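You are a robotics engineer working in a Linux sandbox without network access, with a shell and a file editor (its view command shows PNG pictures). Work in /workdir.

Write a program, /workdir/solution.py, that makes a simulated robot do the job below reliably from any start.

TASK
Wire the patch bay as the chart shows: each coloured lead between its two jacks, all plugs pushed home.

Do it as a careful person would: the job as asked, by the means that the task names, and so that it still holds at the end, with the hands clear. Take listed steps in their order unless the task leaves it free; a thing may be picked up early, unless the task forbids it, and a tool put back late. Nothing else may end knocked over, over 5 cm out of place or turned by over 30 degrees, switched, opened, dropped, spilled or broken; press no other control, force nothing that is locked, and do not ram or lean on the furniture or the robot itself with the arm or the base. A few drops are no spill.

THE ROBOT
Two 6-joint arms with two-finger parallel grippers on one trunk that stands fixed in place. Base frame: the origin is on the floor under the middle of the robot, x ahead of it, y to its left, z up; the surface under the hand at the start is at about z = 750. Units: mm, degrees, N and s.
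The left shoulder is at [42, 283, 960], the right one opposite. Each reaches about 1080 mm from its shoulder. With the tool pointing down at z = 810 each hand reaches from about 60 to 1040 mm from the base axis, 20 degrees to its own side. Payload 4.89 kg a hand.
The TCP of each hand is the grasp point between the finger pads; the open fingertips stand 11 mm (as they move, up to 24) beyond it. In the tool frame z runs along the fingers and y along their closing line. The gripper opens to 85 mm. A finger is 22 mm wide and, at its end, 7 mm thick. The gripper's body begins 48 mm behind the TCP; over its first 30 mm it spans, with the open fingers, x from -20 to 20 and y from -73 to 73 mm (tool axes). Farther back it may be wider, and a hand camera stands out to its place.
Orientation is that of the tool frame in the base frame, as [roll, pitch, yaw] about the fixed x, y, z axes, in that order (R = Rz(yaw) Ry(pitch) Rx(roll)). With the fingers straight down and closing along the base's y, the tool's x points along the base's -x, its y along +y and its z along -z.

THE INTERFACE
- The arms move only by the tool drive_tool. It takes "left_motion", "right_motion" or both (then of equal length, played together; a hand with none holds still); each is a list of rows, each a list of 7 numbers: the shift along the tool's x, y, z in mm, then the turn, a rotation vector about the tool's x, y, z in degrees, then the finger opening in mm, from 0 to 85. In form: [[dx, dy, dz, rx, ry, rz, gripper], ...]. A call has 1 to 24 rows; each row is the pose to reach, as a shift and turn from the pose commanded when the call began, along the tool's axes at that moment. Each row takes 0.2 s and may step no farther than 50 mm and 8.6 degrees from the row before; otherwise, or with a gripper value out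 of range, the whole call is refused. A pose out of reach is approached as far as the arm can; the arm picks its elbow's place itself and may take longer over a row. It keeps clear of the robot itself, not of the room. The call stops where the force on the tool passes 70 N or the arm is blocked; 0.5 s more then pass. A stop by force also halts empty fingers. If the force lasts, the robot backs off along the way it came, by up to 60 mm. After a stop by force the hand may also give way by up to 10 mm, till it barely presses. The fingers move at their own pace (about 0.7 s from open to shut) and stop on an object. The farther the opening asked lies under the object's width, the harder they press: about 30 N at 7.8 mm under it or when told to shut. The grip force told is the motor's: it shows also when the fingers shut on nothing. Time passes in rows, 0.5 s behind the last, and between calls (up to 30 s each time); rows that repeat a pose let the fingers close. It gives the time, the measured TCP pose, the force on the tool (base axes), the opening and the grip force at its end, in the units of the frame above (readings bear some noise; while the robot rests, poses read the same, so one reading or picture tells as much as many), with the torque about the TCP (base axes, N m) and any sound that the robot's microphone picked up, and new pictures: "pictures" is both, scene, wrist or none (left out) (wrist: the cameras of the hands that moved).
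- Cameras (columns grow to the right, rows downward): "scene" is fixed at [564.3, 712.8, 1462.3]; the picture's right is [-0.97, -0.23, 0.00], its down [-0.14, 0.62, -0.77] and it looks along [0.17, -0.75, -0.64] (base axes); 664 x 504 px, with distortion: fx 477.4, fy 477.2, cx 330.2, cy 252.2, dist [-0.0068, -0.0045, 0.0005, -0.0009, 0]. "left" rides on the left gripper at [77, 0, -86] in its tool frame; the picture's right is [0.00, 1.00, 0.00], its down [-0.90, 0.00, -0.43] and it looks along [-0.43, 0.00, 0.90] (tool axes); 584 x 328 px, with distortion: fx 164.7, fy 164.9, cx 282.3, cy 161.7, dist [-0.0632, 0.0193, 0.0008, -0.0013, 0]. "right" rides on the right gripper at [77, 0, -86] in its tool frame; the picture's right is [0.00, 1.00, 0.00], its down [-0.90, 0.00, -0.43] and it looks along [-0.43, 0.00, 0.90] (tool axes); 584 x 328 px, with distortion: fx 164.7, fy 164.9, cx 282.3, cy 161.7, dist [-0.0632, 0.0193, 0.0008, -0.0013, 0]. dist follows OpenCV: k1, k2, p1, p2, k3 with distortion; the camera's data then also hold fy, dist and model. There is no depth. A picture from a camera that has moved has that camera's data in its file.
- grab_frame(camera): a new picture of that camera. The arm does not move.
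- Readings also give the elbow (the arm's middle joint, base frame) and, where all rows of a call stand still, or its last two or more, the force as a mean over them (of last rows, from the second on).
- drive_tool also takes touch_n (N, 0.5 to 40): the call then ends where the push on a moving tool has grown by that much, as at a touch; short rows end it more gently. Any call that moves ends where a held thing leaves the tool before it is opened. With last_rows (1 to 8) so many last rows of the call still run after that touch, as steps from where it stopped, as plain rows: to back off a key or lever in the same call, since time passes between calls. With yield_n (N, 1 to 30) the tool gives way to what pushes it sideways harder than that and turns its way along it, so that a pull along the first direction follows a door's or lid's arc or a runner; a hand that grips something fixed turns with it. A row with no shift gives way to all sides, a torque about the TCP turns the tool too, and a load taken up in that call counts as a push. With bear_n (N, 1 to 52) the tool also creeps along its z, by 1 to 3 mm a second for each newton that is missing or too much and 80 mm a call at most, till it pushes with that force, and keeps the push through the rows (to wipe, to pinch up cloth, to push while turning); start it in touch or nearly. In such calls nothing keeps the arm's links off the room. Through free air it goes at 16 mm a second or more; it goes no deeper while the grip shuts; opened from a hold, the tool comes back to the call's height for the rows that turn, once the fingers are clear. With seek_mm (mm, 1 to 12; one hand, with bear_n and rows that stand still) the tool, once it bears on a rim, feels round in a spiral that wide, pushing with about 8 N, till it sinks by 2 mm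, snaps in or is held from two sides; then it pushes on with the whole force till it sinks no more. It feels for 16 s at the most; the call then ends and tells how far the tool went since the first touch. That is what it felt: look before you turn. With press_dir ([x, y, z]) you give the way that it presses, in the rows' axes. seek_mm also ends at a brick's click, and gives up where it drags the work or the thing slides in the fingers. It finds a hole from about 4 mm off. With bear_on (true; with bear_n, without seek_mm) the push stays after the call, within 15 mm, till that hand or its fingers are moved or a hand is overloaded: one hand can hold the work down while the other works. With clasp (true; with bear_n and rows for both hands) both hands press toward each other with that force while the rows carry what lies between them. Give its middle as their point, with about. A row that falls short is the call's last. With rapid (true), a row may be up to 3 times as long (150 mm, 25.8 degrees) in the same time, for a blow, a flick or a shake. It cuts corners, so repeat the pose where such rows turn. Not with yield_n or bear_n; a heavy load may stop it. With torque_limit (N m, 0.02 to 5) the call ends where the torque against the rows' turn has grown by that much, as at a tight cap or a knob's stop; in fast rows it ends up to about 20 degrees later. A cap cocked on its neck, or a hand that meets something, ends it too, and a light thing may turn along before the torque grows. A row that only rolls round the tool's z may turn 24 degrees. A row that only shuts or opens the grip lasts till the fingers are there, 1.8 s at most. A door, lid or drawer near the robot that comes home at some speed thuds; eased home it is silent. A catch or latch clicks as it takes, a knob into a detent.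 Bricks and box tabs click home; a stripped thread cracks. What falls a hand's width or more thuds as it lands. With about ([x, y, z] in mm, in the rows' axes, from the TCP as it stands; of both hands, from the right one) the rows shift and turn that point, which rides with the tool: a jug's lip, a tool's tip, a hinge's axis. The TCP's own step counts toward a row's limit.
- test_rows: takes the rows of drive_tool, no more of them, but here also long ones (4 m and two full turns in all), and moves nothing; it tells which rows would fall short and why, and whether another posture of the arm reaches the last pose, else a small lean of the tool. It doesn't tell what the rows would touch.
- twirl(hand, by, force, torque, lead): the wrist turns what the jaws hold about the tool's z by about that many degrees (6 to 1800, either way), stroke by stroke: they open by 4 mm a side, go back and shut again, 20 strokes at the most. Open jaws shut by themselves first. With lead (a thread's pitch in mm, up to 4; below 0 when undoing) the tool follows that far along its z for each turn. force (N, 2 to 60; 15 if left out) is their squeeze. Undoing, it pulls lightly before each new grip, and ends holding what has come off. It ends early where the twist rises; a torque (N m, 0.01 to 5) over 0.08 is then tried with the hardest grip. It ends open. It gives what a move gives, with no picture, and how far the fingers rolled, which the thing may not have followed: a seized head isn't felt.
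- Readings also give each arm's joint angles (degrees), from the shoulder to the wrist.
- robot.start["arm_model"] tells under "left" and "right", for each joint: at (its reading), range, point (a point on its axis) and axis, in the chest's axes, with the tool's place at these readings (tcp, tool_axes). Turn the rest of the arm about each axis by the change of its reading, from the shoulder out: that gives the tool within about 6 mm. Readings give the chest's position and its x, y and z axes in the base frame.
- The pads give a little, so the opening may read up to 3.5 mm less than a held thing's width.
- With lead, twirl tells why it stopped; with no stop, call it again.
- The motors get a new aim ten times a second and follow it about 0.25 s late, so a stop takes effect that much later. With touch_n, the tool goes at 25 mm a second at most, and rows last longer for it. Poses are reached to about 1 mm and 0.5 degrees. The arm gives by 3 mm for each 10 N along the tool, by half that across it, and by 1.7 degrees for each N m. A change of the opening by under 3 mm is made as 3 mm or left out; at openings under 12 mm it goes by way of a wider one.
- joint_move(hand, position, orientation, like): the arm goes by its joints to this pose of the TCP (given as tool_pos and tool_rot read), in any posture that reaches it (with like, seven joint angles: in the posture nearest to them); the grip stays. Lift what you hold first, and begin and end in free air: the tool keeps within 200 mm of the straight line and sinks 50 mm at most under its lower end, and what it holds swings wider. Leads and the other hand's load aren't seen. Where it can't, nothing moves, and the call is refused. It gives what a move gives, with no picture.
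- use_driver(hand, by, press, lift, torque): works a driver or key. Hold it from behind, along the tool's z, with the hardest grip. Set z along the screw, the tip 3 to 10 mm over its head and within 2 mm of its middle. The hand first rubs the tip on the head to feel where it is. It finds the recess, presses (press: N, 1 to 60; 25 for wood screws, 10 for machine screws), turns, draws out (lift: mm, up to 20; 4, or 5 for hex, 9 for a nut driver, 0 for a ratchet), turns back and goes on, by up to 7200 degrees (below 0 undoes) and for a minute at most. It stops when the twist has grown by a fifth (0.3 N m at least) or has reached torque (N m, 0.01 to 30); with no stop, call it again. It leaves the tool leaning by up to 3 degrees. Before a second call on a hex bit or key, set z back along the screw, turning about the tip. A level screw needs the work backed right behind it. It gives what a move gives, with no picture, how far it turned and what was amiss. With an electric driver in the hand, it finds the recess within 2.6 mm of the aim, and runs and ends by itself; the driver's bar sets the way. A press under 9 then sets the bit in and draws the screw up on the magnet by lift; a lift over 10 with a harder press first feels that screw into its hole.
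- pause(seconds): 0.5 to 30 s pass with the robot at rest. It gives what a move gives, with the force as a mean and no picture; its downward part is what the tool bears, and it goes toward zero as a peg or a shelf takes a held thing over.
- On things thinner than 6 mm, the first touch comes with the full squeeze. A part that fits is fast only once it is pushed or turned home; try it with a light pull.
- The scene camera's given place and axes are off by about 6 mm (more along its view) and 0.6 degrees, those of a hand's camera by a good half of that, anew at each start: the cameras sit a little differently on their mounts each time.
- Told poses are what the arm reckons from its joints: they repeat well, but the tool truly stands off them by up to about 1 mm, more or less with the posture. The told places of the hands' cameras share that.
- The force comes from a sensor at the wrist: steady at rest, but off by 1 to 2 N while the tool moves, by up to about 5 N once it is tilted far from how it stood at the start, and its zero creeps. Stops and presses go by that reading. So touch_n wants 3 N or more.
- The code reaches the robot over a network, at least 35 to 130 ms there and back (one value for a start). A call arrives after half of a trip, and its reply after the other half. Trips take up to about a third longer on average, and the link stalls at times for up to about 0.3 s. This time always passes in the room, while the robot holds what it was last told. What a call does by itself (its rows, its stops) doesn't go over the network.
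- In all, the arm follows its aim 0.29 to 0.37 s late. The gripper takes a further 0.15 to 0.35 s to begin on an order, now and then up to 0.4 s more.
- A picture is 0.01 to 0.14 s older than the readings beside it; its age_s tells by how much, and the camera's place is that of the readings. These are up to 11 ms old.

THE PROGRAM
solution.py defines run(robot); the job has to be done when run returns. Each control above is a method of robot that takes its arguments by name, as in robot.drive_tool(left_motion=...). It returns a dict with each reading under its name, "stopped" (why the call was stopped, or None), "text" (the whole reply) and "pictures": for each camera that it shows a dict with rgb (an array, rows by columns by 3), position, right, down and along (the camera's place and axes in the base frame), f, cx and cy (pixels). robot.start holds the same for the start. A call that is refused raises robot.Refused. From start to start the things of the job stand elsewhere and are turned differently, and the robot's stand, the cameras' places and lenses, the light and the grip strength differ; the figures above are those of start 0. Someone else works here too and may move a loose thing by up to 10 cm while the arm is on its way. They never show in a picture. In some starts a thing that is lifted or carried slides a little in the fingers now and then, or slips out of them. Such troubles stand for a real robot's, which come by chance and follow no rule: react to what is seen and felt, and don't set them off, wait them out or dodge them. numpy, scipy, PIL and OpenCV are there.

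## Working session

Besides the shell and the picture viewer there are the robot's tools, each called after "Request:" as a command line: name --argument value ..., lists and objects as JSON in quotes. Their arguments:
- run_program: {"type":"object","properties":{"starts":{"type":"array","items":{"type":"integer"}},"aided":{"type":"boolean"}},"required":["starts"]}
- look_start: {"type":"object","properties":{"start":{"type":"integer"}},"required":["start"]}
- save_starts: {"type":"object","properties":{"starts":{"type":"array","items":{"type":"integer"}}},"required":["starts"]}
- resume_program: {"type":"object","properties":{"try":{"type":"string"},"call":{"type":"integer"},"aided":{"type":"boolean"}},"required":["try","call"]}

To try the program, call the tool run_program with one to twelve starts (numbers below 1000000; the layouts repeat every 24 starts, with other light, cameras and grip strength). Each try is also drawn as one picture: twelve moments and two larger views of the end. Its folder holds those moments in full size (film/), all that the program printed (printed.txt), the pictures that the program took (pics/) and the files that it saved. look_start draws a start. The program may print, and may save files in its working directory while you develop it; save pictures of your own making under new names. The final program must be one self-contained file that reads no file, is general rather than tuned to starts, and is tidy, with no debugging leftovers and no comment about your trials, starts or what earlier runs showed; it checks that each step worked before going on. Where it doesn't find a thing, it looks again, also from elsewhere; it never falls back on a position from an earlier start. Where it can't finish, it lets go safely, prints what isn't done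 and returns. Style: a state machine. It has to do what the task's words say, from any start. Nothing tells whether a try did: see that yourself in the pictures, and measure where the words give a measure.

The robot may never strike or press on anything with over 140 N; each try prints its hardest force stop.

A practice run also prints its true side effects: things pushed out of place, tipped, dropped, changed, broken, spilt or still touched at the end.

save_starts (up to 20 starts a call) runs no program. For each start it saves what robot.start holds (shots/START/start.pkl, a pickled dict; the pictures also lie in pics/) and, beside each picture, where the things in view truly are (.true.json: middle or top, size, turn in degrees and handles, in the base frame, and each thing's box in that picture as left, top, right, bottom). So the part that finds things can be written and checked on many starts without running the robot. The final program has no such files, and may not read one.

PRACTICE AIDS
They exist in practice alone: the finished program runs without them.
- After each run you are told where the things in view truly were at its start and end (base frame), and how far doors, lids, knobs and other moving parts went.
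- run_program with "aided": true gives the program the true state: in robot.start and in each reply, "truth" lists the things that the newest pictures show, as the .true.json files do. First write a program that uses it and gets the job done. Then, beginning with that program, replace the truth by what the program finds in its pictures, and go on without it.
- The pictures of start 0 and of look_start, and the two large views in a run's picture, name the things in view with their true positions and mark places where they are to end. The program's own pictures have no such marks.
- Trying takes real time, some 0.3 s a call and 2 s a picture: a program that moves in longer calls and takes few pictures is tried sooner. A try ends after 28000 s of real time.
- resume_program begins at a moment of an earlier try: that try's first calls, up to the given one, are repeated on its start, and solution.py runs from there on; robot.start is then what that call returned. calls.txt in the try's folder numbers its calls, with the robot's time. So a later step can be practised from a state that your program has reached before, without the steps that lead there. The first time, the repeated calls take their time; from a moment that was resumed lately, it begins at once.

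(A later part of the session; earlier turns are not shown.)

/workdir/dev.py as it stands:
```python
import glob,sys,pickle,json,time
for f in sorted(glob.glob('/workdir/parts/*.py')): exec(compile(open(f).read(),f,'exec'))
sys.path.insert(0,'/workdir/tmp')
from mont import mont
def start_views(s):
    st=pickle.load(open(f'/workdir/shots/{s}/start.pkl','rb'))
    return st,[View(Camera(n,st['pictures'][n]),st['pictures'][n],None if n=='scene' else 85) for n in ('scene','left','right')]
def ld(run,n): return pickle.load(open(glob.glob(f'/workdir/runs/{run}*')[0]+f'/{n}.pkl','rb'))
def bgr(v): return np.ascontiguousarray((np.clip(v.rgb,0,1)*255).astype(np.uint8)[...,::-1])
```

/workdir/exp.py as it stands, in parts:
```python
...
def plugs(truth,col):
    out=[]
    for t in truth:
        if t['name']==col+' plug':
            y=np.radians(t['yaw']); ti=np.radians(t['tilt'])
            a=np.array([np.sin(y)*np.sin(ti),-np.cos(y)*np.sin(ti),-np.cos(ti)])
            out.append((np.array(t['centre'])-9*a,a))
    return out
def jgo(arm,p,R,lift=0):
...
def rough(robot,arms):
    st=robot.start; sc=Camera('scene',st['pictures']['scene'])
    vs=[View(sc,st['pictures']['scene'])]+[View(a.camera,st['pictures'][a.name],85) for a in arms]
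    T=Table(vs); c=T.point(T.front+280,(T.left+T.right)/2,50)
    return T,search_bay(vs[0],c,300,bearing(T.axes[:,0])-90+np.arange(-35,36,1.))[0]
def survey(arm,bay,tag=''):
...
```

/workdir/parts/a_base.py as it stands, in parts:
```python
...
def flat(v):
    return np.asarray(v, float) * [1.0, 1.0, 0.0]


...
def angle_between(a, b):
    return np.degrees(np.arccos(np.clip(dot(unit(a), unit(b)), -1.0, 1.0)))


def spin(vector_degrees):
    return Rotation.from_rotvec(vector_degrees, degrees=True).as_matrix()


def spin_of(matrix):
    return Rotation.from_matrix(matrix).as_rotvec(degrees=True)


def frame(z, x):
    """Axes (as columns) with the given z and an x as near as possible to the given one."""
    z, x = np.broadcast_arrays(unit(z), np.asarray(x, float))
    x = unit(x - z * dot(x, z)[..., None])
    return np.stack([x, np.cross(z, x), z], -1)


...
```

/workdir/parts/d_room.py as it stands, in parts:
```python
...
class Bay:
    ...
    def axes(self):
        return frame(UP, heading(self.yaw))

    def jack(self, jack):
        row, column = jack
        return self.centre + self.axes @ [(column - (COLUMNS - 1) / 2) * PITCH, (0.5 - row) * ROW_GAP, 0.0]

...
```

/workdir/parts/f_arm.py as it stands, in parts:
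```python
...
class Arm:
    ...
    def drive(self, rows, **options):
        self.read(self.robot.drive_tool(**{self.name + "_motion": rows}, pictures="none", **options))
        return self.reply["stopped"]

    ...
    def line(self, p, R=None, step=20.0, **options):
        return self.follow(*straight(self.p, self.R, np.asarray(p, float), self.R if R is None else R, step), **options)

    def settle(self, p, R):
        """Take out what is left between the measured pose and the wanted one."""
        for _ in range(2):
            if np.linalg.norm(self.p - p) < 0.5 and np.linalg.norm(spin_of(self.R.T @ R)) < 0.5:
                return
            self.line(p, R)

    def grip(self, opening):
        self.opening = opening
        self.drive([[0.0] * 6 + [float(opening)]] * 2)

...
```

View /workdir/tmp/v.png

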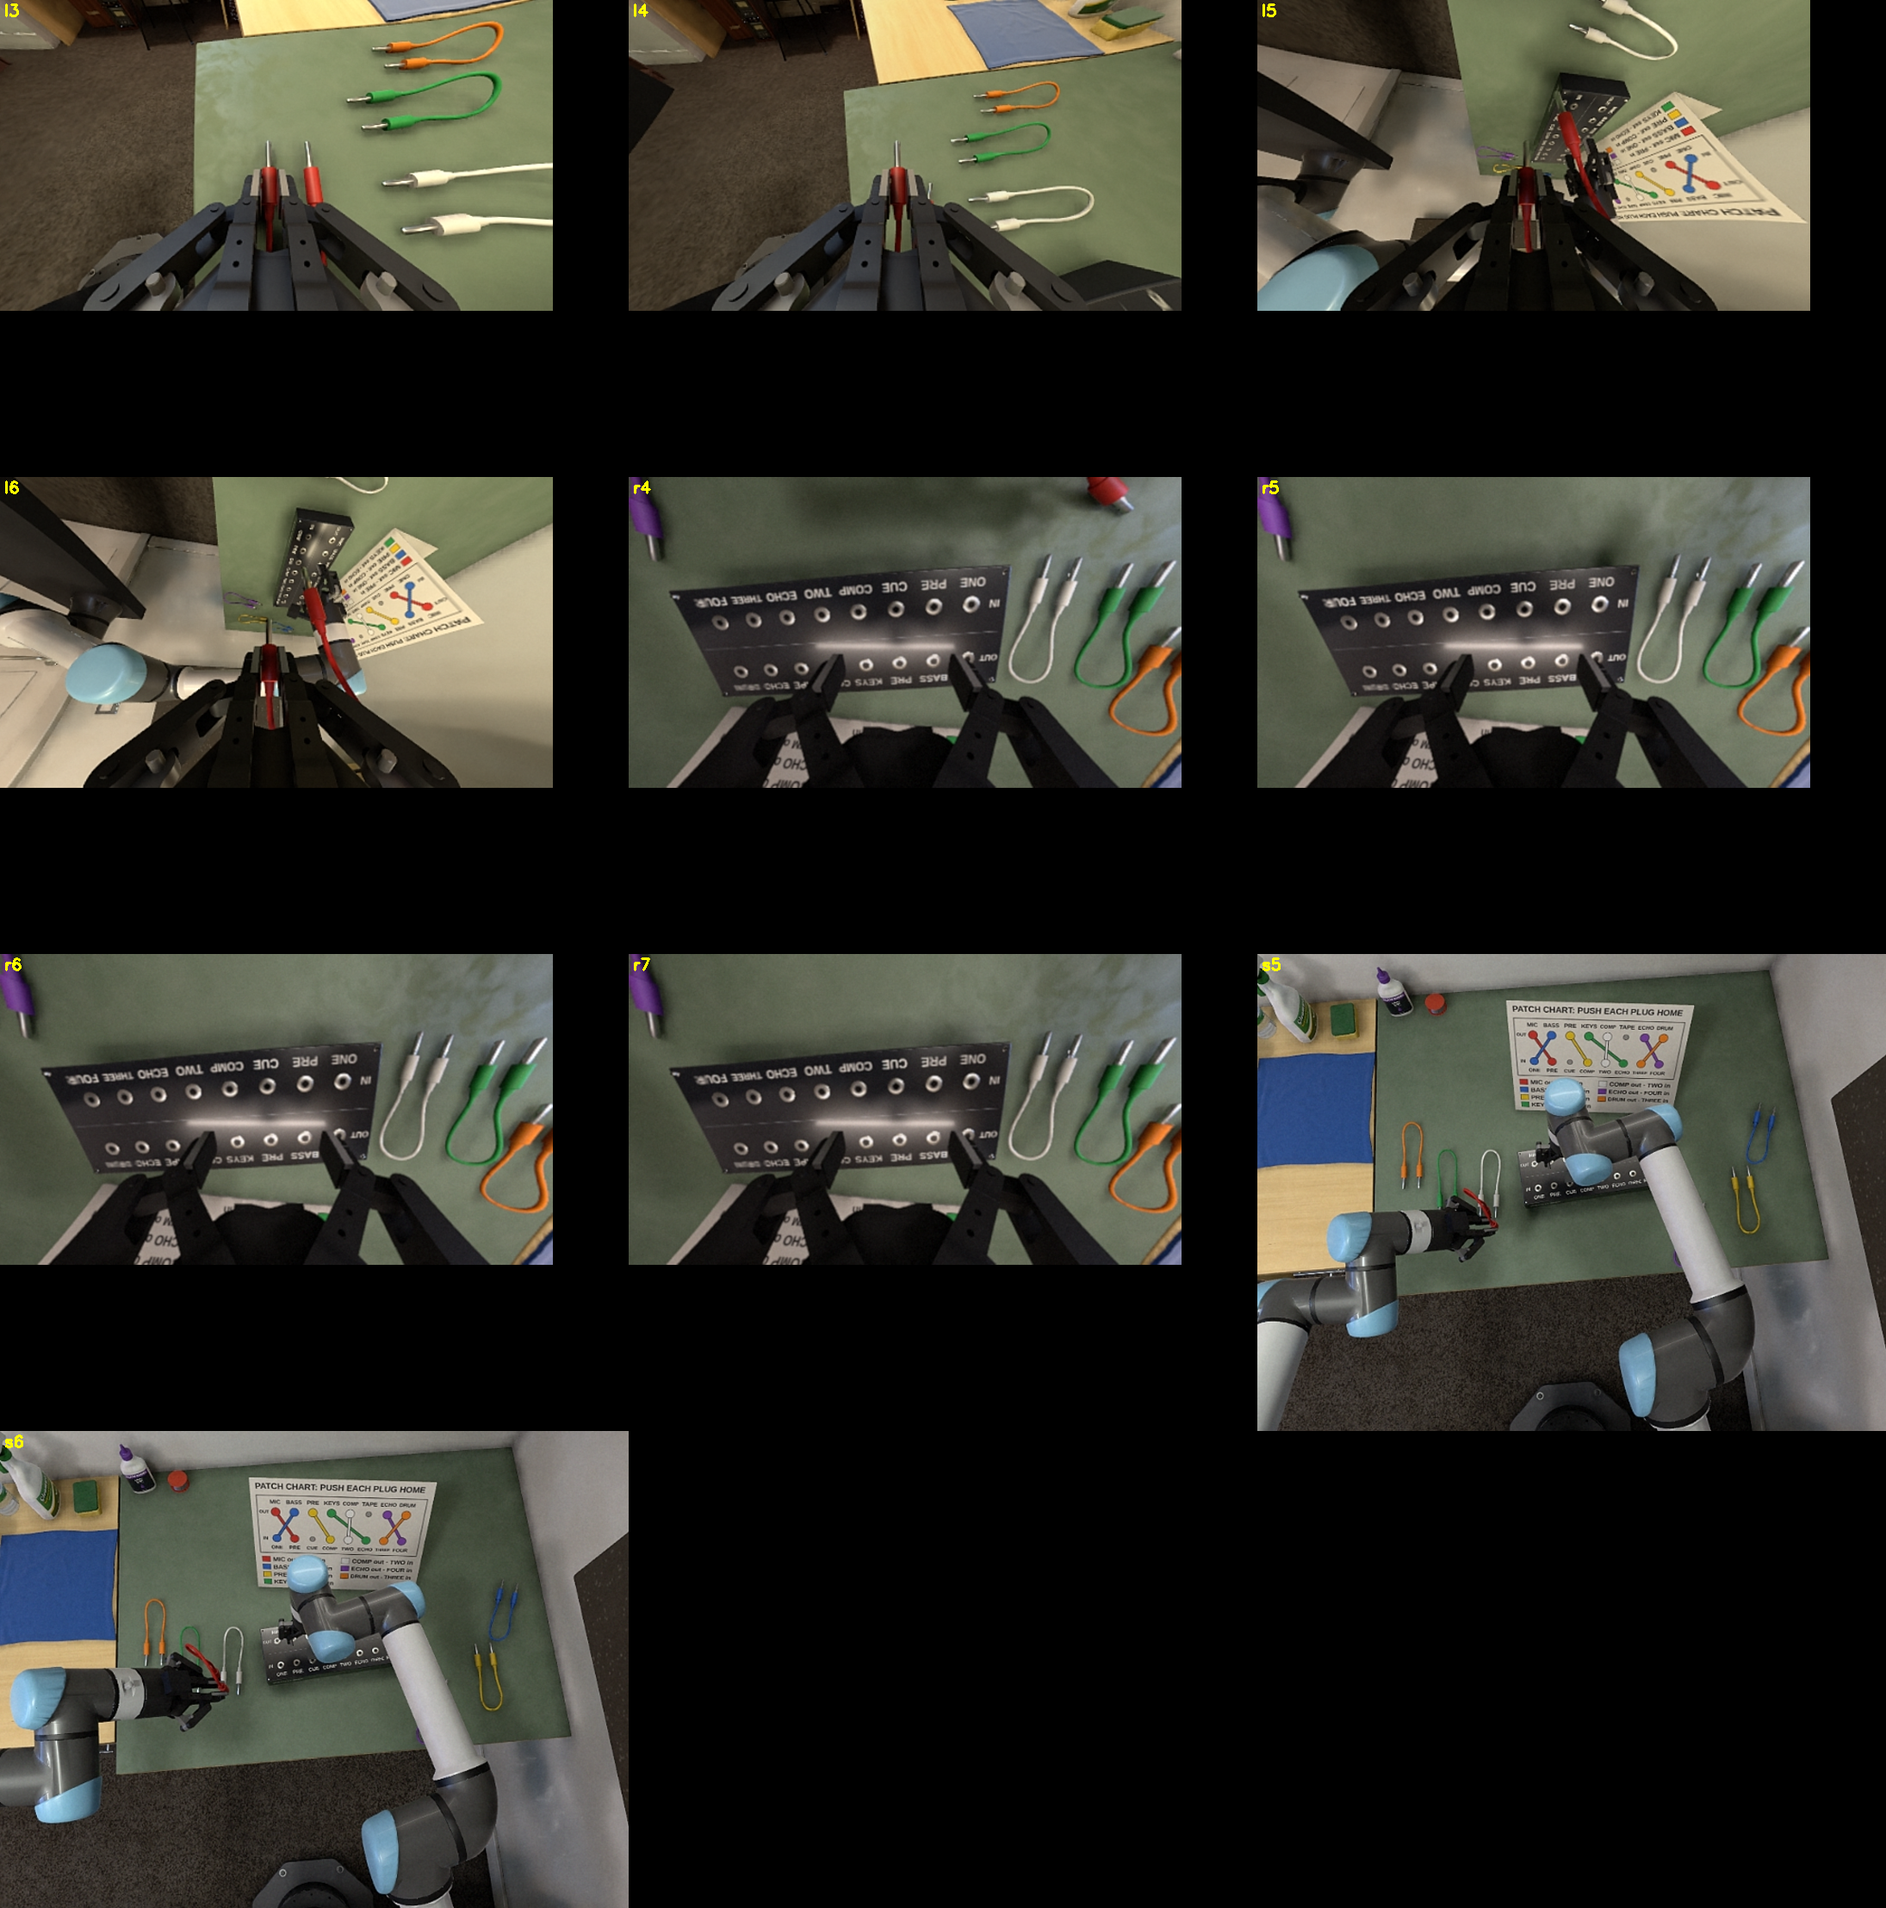

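```bash
cd /workdir && awk '/TEST/{n=0} {n++; if(n<=9||/=>/) print}' runs/008_start14/log.txt | cut -c1-110 | tail -42; grep -h -A1 -E "TEST|=>" runs/008_start22/log.txt | grep -E "TEST|=>"; cat runs/008_start14/calls.txt | tail -5
```

```text
    s [  1.1   0.4 -19.2] rot [0.1 0.4 0.1] F [ 0.3  0.1 11.7] T [-0.11  0.3   0.08] [] 
   =>  False plug [-0.6  0.4 26. ] 1 t 25.7
TEST (0, 0, 4, 0) [21.2  0.  58.5] 35.6
    touch [-1.1  0.2 -9.9] rot [ 0.4 -0.1 -0.2] F [-2.   0.5 -1.5] T [ 0.03 -0.01 -0.02] [] nd): the force on 
    s [-0.8  0.2 -9.6] rot [ 0.4  0.2 -0.2] F [-2.9 -0.9  4.4] T [-0.02  0.11  0.  ] [] 
    s [ -1.    0.5 -10.7] rot [ 0.4  0.3 -0.2] F [-1.5 -1.9  8.8] T [-0.12  0.17  0.05] [] 
    s [ -1.1  -0.2 -11.2] rot [ 0.6  0.3 -0.3] F [-1.7  0.3  9.3] T [ 0.02  0.16 -0.01] [] 
    s [ -1.1   0.1 -11.5] rot [ 0.4  0.3 -0.1] F [-1.5 -2.1 10.6] T [-0.08  0.17  0.03] [] 
    s [ -1.7  -0.1 -15.2] rot [ 0.6  0.2 -0.3] F [-2.8  1.9  5.2] T [0.02 0.16 0.  ] [] 
    s [ -1.9   0.4 -16.8] rot [ 0.4  0.1 -0.2] F [-2.2 -0.3  6.6] T [-0.1  -0.05  0.05] [] 
    s [ -1.9   0.3 -16.9] rot [ 0.5  0.2 -0.2] F [-2.1  1.  10.6] T [-0.08  0.05  0.02] [] 
   =>  False plug [ 0.4  0.3 26. ] 1 t 25.4
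TEST (0, 0, -4, 0) [21.4  0.  58.2] 35.7
    touch [ 0.   0.4 -8.5] rot [-0.2  0.2 -0.1] F [-0.4  0.9  0.5] T [-0.04  0.07  0.05] [] d): the force on t
    s [ 0.1  0.5 -8.5] rot [-0.2  0.2 -0. ] F [-0.3 -0.3  4.4] T [-0.08  0.07  0.04] [] 
    s [ 0.3  0.6 -8.8] rot [-0.2  0.4 -0. ] F [-0.6 -1.2  9.9] T [-0.15  0.15  0.06] [] 
    s [ 0.4  0.4 -8.8] rot [ 0.1  0.5 -0.2] F [-0.9  0.3 12. ] T [-0.07  0.22  0.04] [] 
    s [ 0.4  0.4 -8.8] rot [ 0.1  0.5 -0.1] F [-0.7  0.3 11.9] T [-0.06  0.24  0.04] [] 
    s [ 0.3  0.4 -8.8] rot [ 0.1  0.4 -0.1] F [ 1.  -0.1 14.2] T [-0.1   0.17  0.06] [] 
    s [ 0.3  0.4 -8.8] rot [ 0.1  0.4 -0.1] F [ 1.  -0.  14.1] T [-0.11  0.16  0.07] [] 
    s [ 0.3  0.4 -8.8] rot [ 0.1  0.4 -0.1] F [ 0.9 -0.1 13.9] T [-0.09  0.16  0.06] [] 
   =>  False plug [-2.7 -0.1 37. ] 5 t 25.2
TEST (0, 0, 8, 0) [21.4  0.  59.1] 35.5
    touch [-0.9  0.2 -7.4] rot [ 0.1  0.1 -0. ] F [-0.6 -0.6  1.5] T [ 0.06  0.04 -0.07] [] d): the force on t
    s [-0.6  0.1 -7.6] rot [ 0.1  0.4 -0. ] F [-1.5 -1.3  7.2] T [ 0.    0.16 -0.02] [] 
    s [-0.4  0.2 -7.6] rot [0.1 0.5 0.1] F [-1.3 -1.9  9.2] T [-0.02  0.19 -0.01] [] 
    s [-0.4  0.  -7.7] rot [ 0.4  0.6 -0.1] F [-1.5 -0.9 12.9] T [ 0.05  0.28 -0.04] [] 
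    s [-0.4  0.  -7.7] rot [ 0.4  0.6 -0.1] F [-1.2 -0.8 13. ] T [ 0.02  0.29 -0.02] [] 
    s [-0.2  0.  -7.7] rot [ 0.4  0.6 -0.1] F [-1.3 -0.9 12.9] T [ 0.04  0.28 -0.04] [] 
    s [-0.4  0.  -7.6] rot [ 0.4  0.5 -0.1] F [ 0.2 -1.  13.2] T [ 0.02  0.2  -0.03] [] 
    s [-0.4  0.  -7.6] rot [ 0.4  0.5 -0.1] F [ 0.2 -1.1 13.1] T [ 0.04  0.18 -0.04] [] 
   =>  False plug [ 4.3 -1.1 37.9] 8 t 25.4
TEST (0, 0, 0, 3) [21.3  0.  59.1] 35.0
    touch [ -0.4   0.5 -10.1] rot [-0.  -0.  -0.4] F [-0.6  1.3 -1.2] T [ 0.08 -0.05 -0.05] [] nd): the force 
    s [ -0.3   0.6 -10.1] rot [-0.1 -0.  -0.4] F [-0.1 -0.9  4. ] T [ 0.01  0.01 -0.06] [] 
    s [ -0.1   0.5 -10.6] rot [ 0.2  0.2 -0.4] F [-0.2  0.5  8. ] T [ 0.    0.16 -0.02] [] 
    s [  0.1   1.  -11.9] rot [ 0.   0.3 -0.4] F [-0.  -1.   9.6] T [-0.05  0.26  0.  ] [] 
    s [  0.1   0.9 -12.1] rot [ 0.2  0.3 -0.4] F [-0.1 -0.3 11. ] T [-0.01  0.28 -0.01] [] 
    s [  0.2   0.9 -12.2] rot [ 0.2  0.3 -0.4] F [-0.2 -0.2 10.6] T [-0.03  0.3   0.  ] [] 
    s [  0.2   0.9 -12.4] rot [ 0.2  0.4 -0.4] F [-0.3 -0.4 12.8] T [-0.04  0.31 -0.01] [] 
    s [  0.5   0.6 -12.4] rot [ 0.2  0.4 -0.4] F [-0.6 -0.2 12.8] T [-0.03  0.28 -0.02] [] 
   =>  False plug [ 0.3 -0.9 29. ] 2 t 25.4
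TEST (0, 0, 0, 0) [23.   0.  59.9] 35.0
   =>  True plug [-0.4  0.5 16. ] 0 t 8.5
TEST (1.5, 0, 0, 0) [22.1  0.  60.2] 35.0
   =>  False plug [-0.5 -0.8 27. ] 2 t 18.2
TEST (0, 1.5, 0, 0) [21.7  0.  59.4] 35.4
   =>  True plug [-0.4  0.4 16. ] 1 t 18.4
TEST (-1.5, 0, 0, 0) [21.8  0.  59.9] 35.2
   =>  True plug [-1.4 -0.4 16. ] 0 t 8.5
TEST (0, 0, 4, 0) [21.8  0.  60.3] 35.0
   =>  False plug [ 1.5 -1.2 35. ] 4 t 18.4
TEST (0, 0, -4, 0) [22.   0.  58.6] 35.3
   =>  False plug [-1.4 -0.6 20. ] 1 t 19.1
TEST (0, 0, 8, 0) [22.2  0.  59.7] 35.2
   =>  False plug [ 4.2 -3.4 37.8] 11 t 18.8
TEST (0, 0, 0, 3) [22.6  0.  57.9] 35.8
   =>  False plug [-0.5 -1.9 46. ] 3 t 18.1
242 292.8 s drive_tool
243 294.0 s drive_tool
244 295.1 s drive_tool
245 295.2 s grab_frame
246 297.7 s drive_tool
```

```bash
cd /workdir
cat > solution.py <<'E'
import sys; sys.path.insert(0,'/workdir')
from exp import *
def run(robot):
    t0=time.time(); log=open('log.txt','w')
    def P(*a): print(*a,file=log,flush=True)
    L,a=Arm(robot,'left'),Arm(robot,'right'); T,bay=rough(robot,[L,a]); bay.centre[2]=802
    mode={1117.1:'pat7',1079.3:'pat12',1084.4:'hard',1052.9:'twist'}[robot.start['left_tool_pos'][2]]
    jgo(L,np.array([450,450,1050.]),L.R)
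    bay=survey(a,bay); u,v=bay.axes[:,0],bay.axes[:,1]; B=bay.axes
    def tr(): return plugs(robot.grab_frame(camera='left')['truth'],'red')
    c,ax=plugs(robot.start['truth'],'red')[0]
    th=np.radians(55)
    R=frame(ax*np.sin(th)-UP*np.cos(th), UP)
    corner=c.copy(); corner[2]=751
    p=corner-R@np.array([-11,0,23.7])-ax*1.5
    a.opening=30; jgo(a,p+UP*120,R,lift=10); a.line(p); a.settle(p,R); a.grip(0); P(mode,a.width,a.squeeze)
    a.line(p+UP*150)
    Lr=np.pi/2-th; R2=frame(-u*np.sin(Lr)-UP*np.cos(Lr),u)
    jgo(a,np.array([700,-200,980.]),R2)
    J=bay.jack((IN,6)); J[2]=802; jgo(a,J+UP*150,R2)
    for du,dv,tv,tu in [(0,0,0,0),(1.5,0,0,0),(0,-1.5,0,0),(0,0,2,1),(0,0,-2,-1),(0,0,4,0),(0,0,-4,0),(0,0,8,0),(0,0,-7,0),(0,0,0,3),(3,0,0,0),(-3,1,3,0)]:
        a.line(J+UP*80+u*10,R2)
        c,ax=min(tr(),key=lambda q:np.linalg.norm(q[0]-a.p))
        ax=ax if ax[2]<0 else -ax
        tipT=a.R.T@(c+ax*TIP-a.p); axT=a.R.T@ax
        al=np.degrees(np.arctan2(axT[0],axT[2]))
        if not 20<al<50: P('lost',al); break
        Rn=frame(-u*np.sin(np.radians(al))-UP*np.cos(np.radians(al)),u)
        Rt=spin(v*tv+u*tu)@Rn; tipT[1]=0
        q=J+u*du+v*dv-Rt@tipT
        a.line(q+UP*4,Rt); a.settle(q+UP*4,Rt); a.drive([[0]*7]*2); f0=a.force.copy(); ts=a.reply['time_s']
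        P('TEST',(du,dv,tv,tu),tipT.round(1),round(al,1))
        S={'done':False}
        tip=lambda: a.p+a.R@tipT
        depth=lambda: J[2]-tip()[2]
        def show(tag):
            P('   ',tag,((tip()-J)@B).round(1),'rot',(spin_of(a.R@Rn.T)@B).round(1),'F',((a.force-f0)@B).round(1),[l for l in a.reply['text'].split('\n') if 'heard' in l] or '')
            if 'snap' in a.reply['text']: S['done']=True
        def row(d,w=np.zeros(3),about=None):
            if about is not None: d=d+(spin(w)-np.eye(3))@(a.p-about)
            return [*map(float,a.R.T@d),*map(float,a.R.T@w),0.]
        def feel(push,n=12,twist=0):
            for k in range(n):
                if S['done']: return
                F=a.force-f0; d0=depth()
                d=flat(F)*.15-UP*np.clip((push-F[2])*.3,-2,3)
                if twist and F[2]>.6*push: a.drive([row(d,UP*t*twist,tip()) for t in (1,1,-1,-1,0,0,0)])
                else: a.drive([row(d)]*2)
                show('s%d'%push); F=a.force-f0
                if F[2]>.75*push and depth()-d0<(.2 if twist else .35) and np.linalg.norm(flat(F))<2.5: return
        for pu,pv in [(0,0),(3,0),(-3,0),(0,3),(0,-3)]:
            if (pu,pv)!=(0,0): a.line(a.p+UP*4); a.line(q+UP*3+u*pu+v*pv,Rt)
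            a.line(a.p-UP*13,Rt,step=1.5,touch_n=4); show('touch'); feel(6,4)
            if depth()>3.5: break
        if mode.startswith('pat'):
            push=int(mode[3:]); feel(push); best=depth(); at=np.zeros(3); bestat=at.copy(); ways=[v,-v,u,-u]; fails=0
            while not S['done'] and best<15 and fails<4:
                st=np.clip(11/max(best-6,1),1.5,3.5); w=ways[0]
                a.drive([row(UP*(depth()-4.5+(a.force-f0)[2]*.3))]*2)
                want=bestat+w*st; a.drive([row(np.zeros(3),want-at,J-UP*3)]*2); at=want; show('turn')
                feel(push)
                if depth()>best+.3: best=depth(); bestat=at.copy(); fails=0
                else: ways=ways[1:]+ways[:1]; fails+=1
            feel(28,14)
        if mode=='hard': feel(12); feel(20); feel(30,14)
        if mode=='twist': feel(12,14,4); feel(26,14,4)
        feel(26,0)
        c,ax=min(tr(),key=lambda q:np.linalg.norm(q[0]-a.p))
        P('   => ',S['done'],'plug',((c-J)@B).round(1),round(angle_between(ax,-UP)),'t',round(a.reply['time_s']-ts,1))
        a.line(a.p+UP*45,step=5)
    print(time.time()-t0)
E
```

```text
(no output)
```

Request:
run_program --starts '[14,19,2,22]' --aided true

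```text
start 14: the program ran to its end; ended at 937 s after 805 calls; force stops 0; side effects: red patch a is still touched; picture: runs/009_start14/film.png
truly, at the start (base frame, mm): red lead middle [644.0, 108.0, 762.0]; red plug middle [643.0, 201.0, 757.0], turned 169.0 degrees; red plug middle [682.0, 194.0, 757.0], turned 169.0 degrees; blue lead middle [875.0, -563.0, 762.0]; blue plug middle [967.0, -580.0, 757.0], turned 67.0 degrees; blue plug middle [952.0, -617.0, 757.0], turned 68.0 degrees; yellow lead middle [700.0, -507.0, 762.0]; yellow plug middle [791.0, -490.0, 757.0], turned 89.0 degrees; yellow plug middle [792.0, -530.0, 757.0], turned 89.0 degrees; green lead middle [882.0, 253.0, 762.0]; green plug middle [790.0, 235.0, 757.0], turned -91.0 degrees; green plug middle [790.0, 275.0, 757.0], turned -91.0 degrees; white lead middle [872.0, 140.0, 762.0]; white plug middle [779.0, 131.0, 757.0], turned -95.0 degrees; white plug middle [782.0, 170.0, 757.0], turned -95.0 degrees; purple lead middle [628.0, -338.0, 762.0]
truly, at the end (base frame, mm): red lead middle [793.0, -226.0, 935.0]; red plug middle [818.0, -220.0, 849.0], turned 85.0 degrees; red plug middle [780.0, -228.0, 839.0], turned 81.0 degrees; blue lead middle [875.0, -563.0, 762.0]; blue plug middle [952.0, -617.0, 757.0], turned 68.0 degrees; yellow lead middle [700.0, -507.0, 762.0]; yellow plug middle [791.0, -490.0, 757.0], turned 89.0 degrees; yellow plug middle [792.0, -530.0, 757.0], turned 89.0 degrees; green lead middle [882.0, 253.0, 762.0]; green plug middle [790.0, 235.0, 757.0], turned -91.0 degrees; green plug middle [790.0, 275.0, 757.0], turned -91.0 degrees; white lead middle [872.0, 140.0, 762.0]; white plug middle [779.0, 131.0, 757.0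], turned -95.0 degrees; white plug middle [782.0, 170.0, 757.0], turned -95.0 degrees; purple lead middle [628.0, -338.0, 762.0]; purple plug middle [719.0, -352.0, 757.0], turned 70.0 degrees
12 [ 843.3 -118.   796.6] -85.69 [-0.    0.2  -0.63 -0.09  0.03  0.01]
15 [ 842.2 -118.   800.4] -85.79 [ 0.6   0.19 -4.61 -0.03 -0.03  0.11]
12 [ 842.8 -118.3  800.5] -85.81 [ 0.08  1.01 -4.44  0.02  0.01  0.1 ]
14 [ 842.9 -118.4  801. ] -85.77 [-0.1   1.23 -4.84  0.01  0.02  0.06]
12 [ 843.  -118.4  801. ] -85.76 [-0.01  0.98 -4.78 -0.07 -0.03  0.04]
633.3572351932526

start 19: the program ran to its end; ended at 633 s after 558 calls; force stops 0; side effects: red patch a is still touched; red patch lead is still touched; picture: runs/009_start19/film.png
truly, at the start (base frame, mm): red lead middle [654.0, 38.0, 762.0]; red plug middle [641.0, 130.0, 757.0], turned 176.0 degrees; red plug middle [681.0, 128.0, 757.0], turned 176.0 degrees; blue lead middle [882.0, -628.0, 762.0]; blue plug middle [960.0, -577.0, 757.0], turned 111.0 degrees; blue plug middle [975.0, -614.0, 757.0], turned 111.0 degrees; yellow lead middle [850.0, -519.0, 762.0]; yellow plug middle [937.0, -485.0, 757.0], turned 100.0 degrees; yellow plug middle [945.0, -524.0, 757.0], turned 100.0 degrees; green lead middle [882.0, 252.0, 762.0]; green plug middle [790.0, 235.0, 757.0], turned -91.0 degrees; green plug middle [790.0, 275.0, 757.0], turned -91.0 degrees; white lead middle [943.0, 215.0, 762.0]; white plug middle [875.0, 151.0, 757.0], turned -58.0 degrees; white plug middle [853.0, 184.0, 757.0], turned -58.0 degrees; purple lead middle [613.0, -395.0, 762.0]
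truly, at the end (base frame, mm): red lead middle [800.0, -225.0, 943.0]; red plug middle [823.0, -198.0, 872.0], turned 95.0 degrees; red plug middle [798.0, -218.0, 838.0], turned 95.0 degrees; blue lead middle [882.0, -628.0, 762.0]; blue plug middle [960.0, -577.0, 757.0], turned 111.0 degrees; blue plug middle [975.0, -614.0, 757.0], turned 111.0 degrees; yellow lead middle [850.0, -519.0, 762.0]; yellow plug middle [937.0, -485.0, 757.0], turned 100.0 degrees; yellow plug middle [945.0, -524.0, 757.0], turned 100.0 degrees; green lead middle [882.0, 252.0, 762.0]; green plug middle [790.0, 235.0, 757.0], turned -91.0 degrees; green plug middle [790.0, 275.0, 757.0], turned -91.0 degrees; white lead middle [943.0, 215.0, 762.0]; white plug middle [875.0, 151.0, 757.0], turned -58.0 degrees; white plug middle [853.0, 184.0, 757.0], turned -58.0 degrees; purple lead middle [613.0, -395.0, 762.0]
12 [834.3 -97.9 803.2] -77.3 [ 0.   -0.04  0.14 -0.05  0.13  0.04]
15 [832.1 -97.5 803.5] -77.34 [ 0.43 -1.54 -0.52  0.05  0.21  0.09]
11 [832.7 -95.  803.4] -77.31 [ 2.53 -0.55 -0.16  0.02  0.26  0.04]
13 [832.6 -94.9 803.1] -77.26 [ 2.55 -0.93  0.17 -0.01  0.26  0.01]
12 [832.8 -94.9 803.2] -77.18 [ 2.11 -0.91  0.12 -0.04  0.33 -0.05]
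482.83155035972595

start 2: the program ran to its end; ended at 606 s after 508 calls; force stops 0; side effects: red patch a is still touched; red patch lead is still touched; pressed on panel rear with the arm or base; picture: runs/009_start2/film.png
truly, at the start (base frame, mm): red lead middle [660.0, 152.0, 762.0]; red plug middle [641.0, 243.0, 757.0], turned 180.0 degrees; red plug middle [681.0, 244.0, 757.0], turned 180.0 degrees; blue lead middle [836.0, -457.0, 762.0]; blue plug middle [928.0, -450.0, 757.0], turned 82.0 degrees; blue plug middle [923.0, -490.0, 757.0], turned 82.0 degrees; yellow lead middle [834.0, -360.0, 755.0]; yellow plug middle [928.0, -365.0, 757.0], turned 73.0 degrees; yellow plug middle [919.0, -405.0, 757.0], turned 74.0 degrees; green lead middle [805.0, 350.0, 760.0]; green plug middle [713.0, 370.0, 757.0], turned -114.0 degrees; green plug middle [731.0, 411.0, 759.0], turned -126.0 degrees; white lead middle [943.0, 185.0, 762.0]; white plug middle [851.0, 203.0, 757.0], turned -112.0 degrees; white plug middle [865.0, 240.0, 757.0], turned -112.0 degrees; purple lead middle [724.0, -364.0, 762.0]
truly, at the end (base frame, mm): red lead middle [820.0, -211.0, 938.0]; red plug middle [844.0, -175.0, 864.0], turned 92.0 degrees; red plug middle [813.0, -199.0, 839.0], turned 90.0 degrees; blue lead middle [836.0, -457.0, 762.0]; blue plug middle [928.0, -450.0, 757.0], turned 82.0 degrees; blue plug middle [923.0, -490.0, 757.0], turned 82.0 degrees; yellow lead middle [834.0, -360.0, 755.0]; yellow plug middle [919.0, -405.0, 757.0], turned 74.0 degrees; green lead middle [805.0, 350.0, 760.0]; green plug middle [713.0, 370.0, 757.0], turned -114.0 degrees; green plug middle [731.0, 411.0, 759.0], turned -126.0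 degrees; white lead middle [943.0, 185.0, 762.0]; white plug middle [851.0, 203.0, 757.0], turned -112.0 degrees; white plug middle [865.0, 240.0, 757.0], turned -112.0 degrees; purple lead middle [724.0, -364.0, 762.0]; purple plug middle [797.0, -305.0, 757.0], turned 117.0 degrees
NO IK [857. -90. 926.] [13. 71.  6. 70. 90.  3.] -4.861910163116136
9 [854.  -62.2 809. ] -79.67 [ 0.1  -0.56  0.65 -0.03  0.24  0.21]
7 [860.1 -61.1 810.1] -79.61 [0.05 4.74 4.1  0.03 0.26 0.09]
NO IK [855.  -8. 899.] [ 22.  77.   0.  70. 101. -61.] -30.435577686335932
10 [860.1 -61.7 806.5] -79.19 [-0.4   1.91  6.66 -0.02  0.4  -0.15]
423.0161108970642

start 22: the program ran to its end; ended at 568 s after 427 calls; force stops 0; side effects: red patch a is still touched; picture: runs/009_start22/film.png
truly, at the start (base frame, mm): red lead middle [717.0, 201.0, 762.0]; red plug middle [671.0, 281.0, 757.0], turned -162.0 degrees; red plug middle [709.0, 295.0, 757.0], turned -162.0 degrees; blue lead middle [795.0, -517.0, 762.0]; blue plug middle [888.0, -519.0, 757.0], turned 78.0 degrees; blue plug middle [880.0, -559.0, 757.0], turned 78.0 degrees; yellow lead middle [768.0, -458.0, 762.0]; yellow plug middle [858.0, -436.0, 757.0], turned 93.0 degrees; yellow plug middle [861.0, -476.0, 757.0], turned 94.0 degrees; green lead middle [932.0, 302.0, 762.0]; green plug middle [840.0, 285.0, 757.0], turned -91.0 degrees; green plug middle [840.0, 325.0, 757.0], turned -91.0 degrees; white lead middle [1028.0, 183.0, 762.0]; white plug middle [943.0, 147.0, 757.0], turned -78.0 degrees; white plug middle [934.0, 186.0, 757.0], turned -78.0 degrees; purple lead middle [799.0, -294.0, 762.0]
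truly, at the end (base frame, mm): red lead middle [800.0, -189.0, 943.0]; red plug middle [834.0, -187.0, 871.0], turned 86.0 degrees; red plug middle [794.0, -183.0, 839.0], turned 69.0 degrees; blue lead middle [795.0, -517.0, 762.0]; blue plug middle [888.0, -519.0, 757.0], turned 78.0 degrees; blue plug middle [880.0, -559.0, 757.0], turned 78.0 degrees; yellow lead middle [768.0, -458.0, 762.0]; yellow plug middle [858.0, -436.0, 757.0], turned 93.0 degrees; yellow plug middle [861.0, -476.0, 757.0], turned 94.0 degrees; green lead middle [932.0, 302.0, 762.0]; green plug middle [840.0, 285.0, 757.0], turned -91.0 degrees; green plug middle [840.0, 325.0, 757.0], turned -91.0 degrees; white lead middle [1028.0, 183.0, 762.0]; white plug middle [943.0, 147.0, 757.0], turned -78.0 degrees; white plug middle [934.0, 186.0, 757.0], turned -78.0 degrees; purple lead middle [799.0, -294.0, 762.0]
10 [864.5 -86.6 806.3] -87.85 [-0.   -0.16  0.5  -0.05  0.01  0.  ]
13 [863.7 -86.9 803.3] -87.73 [-0.24 -1.06  3.2   0.08  0.01 -0.1 ]
10 [865.3 -86.9 803.1] -87.75 [-0.48  0.16  4.02  0.04  0.05 -0.1 ]
NO IK [868. -33. 892.] [ 20.  78.   0.  70. 101. -55.] -33.73991954789574
10 [865.4 -87.  803.3] -87.66 [-0.75  0.14  3.82 -0.    0.08 -0.16]
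411.53136372566223
```

```bash
cd /workdir; for s in 14 19 2 22; do echo == $s; head -1 runs/009_start$s/log.txt; grep -E "TEST|=>|lost" runs/009_start$s/log.txt | paste - - | cut -c1-120; done
```

```text
== 14
pat7 13.7 27.6
TEST (0, 0, 0, 0) [21.1  0.  58.5] 35.4	   =>  True plug [ 0.6  1.4 16. ] 1 t 59.2
TEST (1.5, 0, 0, 0) [20.9  0.  58.7] 35.0	   =>  True plug [ 0.6  1.4 16. ] 1 t 59.1
TEST (0, -1.5, 0, 0) [21.   0.  58.7] 35.5	   =>  True plug [ 0.6  1.4 16. ] 1 t 57.3
TEST (0, 0, 2, 1) [20.5  0.  58.1] 35.1	   =>  True plug [ 0.5  0.4 16. ] 1 t 92.9
TEST (0, 0, -2, -1) [20.2  0.  58.1] 35.0	   =>  True plug [ 0.6  1.4 16. ] 1 t 28.8
TEST (0, 0, 4, 0) [20.4  0.  57.8] 35.1	   =>  True plug [ 0.5  0.4 16. ] 1 t 61.9
TEST (0, 0, -4, 0) [20.9  0.  59. ] 35.4	   =>  True plug [ 0.6  1.4 16. ] 1 t 78.5
TEST (0, 0, 8, 0) [21.2  0.  58.2] 35.6	   =>  True plug [ 0.5  0.4 17. ] 1 t 71.3
TEST (0, 0, -7, 0) [20.1  0.  58. ] 35.8	   =>  True plug [ 0.6  1.4 16. ] 1 t 77.0
TEST (0, 0, 0, 3) [19.7  0.  57.2] 35.5	   =>  True plug [ 0.5  0.4 16. ] 1 t 75.2
TEST (3, 0, 0, 0) [19.   0.  57.6] 35.4	   =>  True plug [-0.5  0.4 16. ] 1 t 65.8
TEST (-3, 1, 3, 0) [19.8  0.  57.4] 35.1	   =>  True plug [ 0.4 -0.6 16. ] 1 t 86.6
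== 19
pat12 14.1 40.4
TEST (0, 0, 0, 0) [21.9  0.  60.4] 35.2	   =>  True plug [-0.7 -0.8 16. ] 1 t 18.4
TEST (1.5, 0, 0, 0) [21.8  0.  59.8] 34.9	   =>  True plug [-0.7 -0.7 16. ] 0 t 28.6
TEST (0, -1.5, 0, 0) [22.   0.  60.5] 35.0	   =>  True plug [-0.7 -0.8 16. ] 1 t 18.5
TEST (0, 0, 2, 1) [21.6  0.  59.8] 34.9	   =>  True plug [-0.9 -1.8 17. ] 1 t 28.7
TEST (0, 0, -2, -1) [22.   0.  60.4] 34.9	   =>  True plug [-1.9 -1.6 16. ] 1 t 38.2
TEST (0, 0, 4, 0) [21.9  0.  60.4] 35.1	   =>  True plug [-1.1 -2.8 16. ] 1 t 48.7
TEST (0, 0, -4, 0) [22.1  0.  60.8] 35.0	   =>  True plug [-1.1 -2.8 18. ] 1 t 49.7
TEST (0, 0, 8, 0) [21.6  0.  60.3] 35.3	   =>  True plug [-1.4 -3.7 16. ] 1 t 64.0
TEST (0, 0, -7, 0) [23.   0.  60.6] 35.4	   =>  True plug [-2.6 -4.5 17. ] 1 t 48.0
TEST (0, 0, 0, 3) [23.3  0.  60.9] 35.4	   =>  True plug [-1.8 -5.7 16. ] 1 t 80.1
TEST (3, 0, 0, 0) [22.6  0.  60.2] 35.6	   =>  False plug [ 3.3 -1.5 46. ] 6 t 42.9
TEST (-3, 1, 3, 0) [22.3  0.  61.1] 35.5	   =>  False plug [-0.6 -1.1 45.9] 9 t 42.3
== 2
hard 13.6 32.1
TEST (0, 0, 0, 0) [20.2  0.  58.8] 35.3	   =>  True plug [-2.2 -1.2 16. ] 1 t 33.9
TEST (1.5, 0, 0, 0) [20.5  0.  58.9] 35.4	   =>  True plug [-2.2 -1.2 16. ] 1 t 30.2
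TEST (0, -1.5, 0, 0) [20.7  0.  59. ] 35.3	   =>  True plug [-1.2 -1.4 16. ] 1 t 21.4
TEST (0, 0, 2, 1) [20.4  0.  58.8] 35.5	   =>  False plug [ 0.5 -3.3 35. ] 4 t 39.0
TEST (0, 0, -2, -1) [20.2  0.  60. ] 35.0	   =>  True plug [-2.2 -1.2 16. ] 1 t 46.8
TEST (0, 0, 4, 0) [20.   0.  59.7] 35.2	   =>  False plug [ 2.5 -3.3 37.9] 8 t 37.7
TEST (0, 0, -4, 0) [20.4  0.  59.5] 35.5	   =>  True plug [-2.3 -2.2 17. ] 1 t 44.4
TEST (0, 0, 8, 0) [20.7  0.  58.9] 35.3	   =>  False plug [-11.9  -4.9  44.9] 10 t 68.8
TEST (0, 0, -7, 0) [18.9  0.  55.9] 35.1	   =>  False plug [-4.6 -3.5 37. ] 5 t 41.9
TEST (0, 0, 0, 3) [17.9  0.  56. ] 35.3	   =>  False plug [-1.  -6.2 36. ] 5 t 35.4
TEST (3, 0, 0, 0) [18.4  0.  56.7] 35.0	   =>  False plug [ 2.5 -3.5 46. ] 3 t 36.1
TEST (-3, 1, 3, 0) [18.4  0.  56.1] 35.3	   =>  False plug [ 7.1 -6.7 38.6] 18 t 45.8
== 22
twist 13.7 42.7
TEST (0, 0, 0, 0) [22.1  0.  59.5] 35.3	   =>  True plug [-0.2  0.5 16. ] 0 t 27.0
TEST (1.5, 0, 0, 0) [22.5  0.  60. ] 35.5	   =>  True plug [-0.3  0.4 16. ] 1 t 20.5
TEST (0, -1.5, 0, 0) [22.   0.  59.9] 34.9	   =>  True plug [-0.2  0.5 16. ] 0 t 48.3
TEST (0, 0, 2, 1) [21.8  0.  59.7] 34.8	   =>  True plug [-0.3 -0.6 16. ] 1 t 19.9
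TEST (0, 0, -2, -1) [22.7  0.  59.5] 35.4	   =>  True plug [-1.3  0.4 16. ] 1 t 43.6
TEST (0, 0, 4, 0) [23.4  0.  61.2] 35.2	   =>  True plug [-1.3 -1.6 16. ] 1 t 39.6
TEST (0, 0, -4, 0) [24.1  0.  60.2] 35.8	   =>  True plug [-1.3 -1.6 16. ] 1 t 50.9
TEST (0, 0, 8, 0) [22.9  0.  60.4] 35.2	   =>  False plug [ 4.4 -5.5 37.8] 12 t 46.0
TEST (0, 0, -7, 0) [23.2  0.  58.3] 36.1	   =>  True plug [ 3.6 -3.8 16. ] 1 t 45.1
TEST (0, 0, 0, 3) [21.9  0.  58.3] 35.7	   =>  False plug [ 0.4 -6.6 45.9] 7 t 36.7
TEST (3, 0, 0, 0) [22.4  0.  59. ] 35.2	   =>  False plug [ 3.5 -4.6 45. ] 6 t 41.4
TEST (-3, 1, 3, 0) [22.5  0.  58.5] 35.8	   =>  False plug [-0.5 -4.  44.9] 10 t 30.0
```

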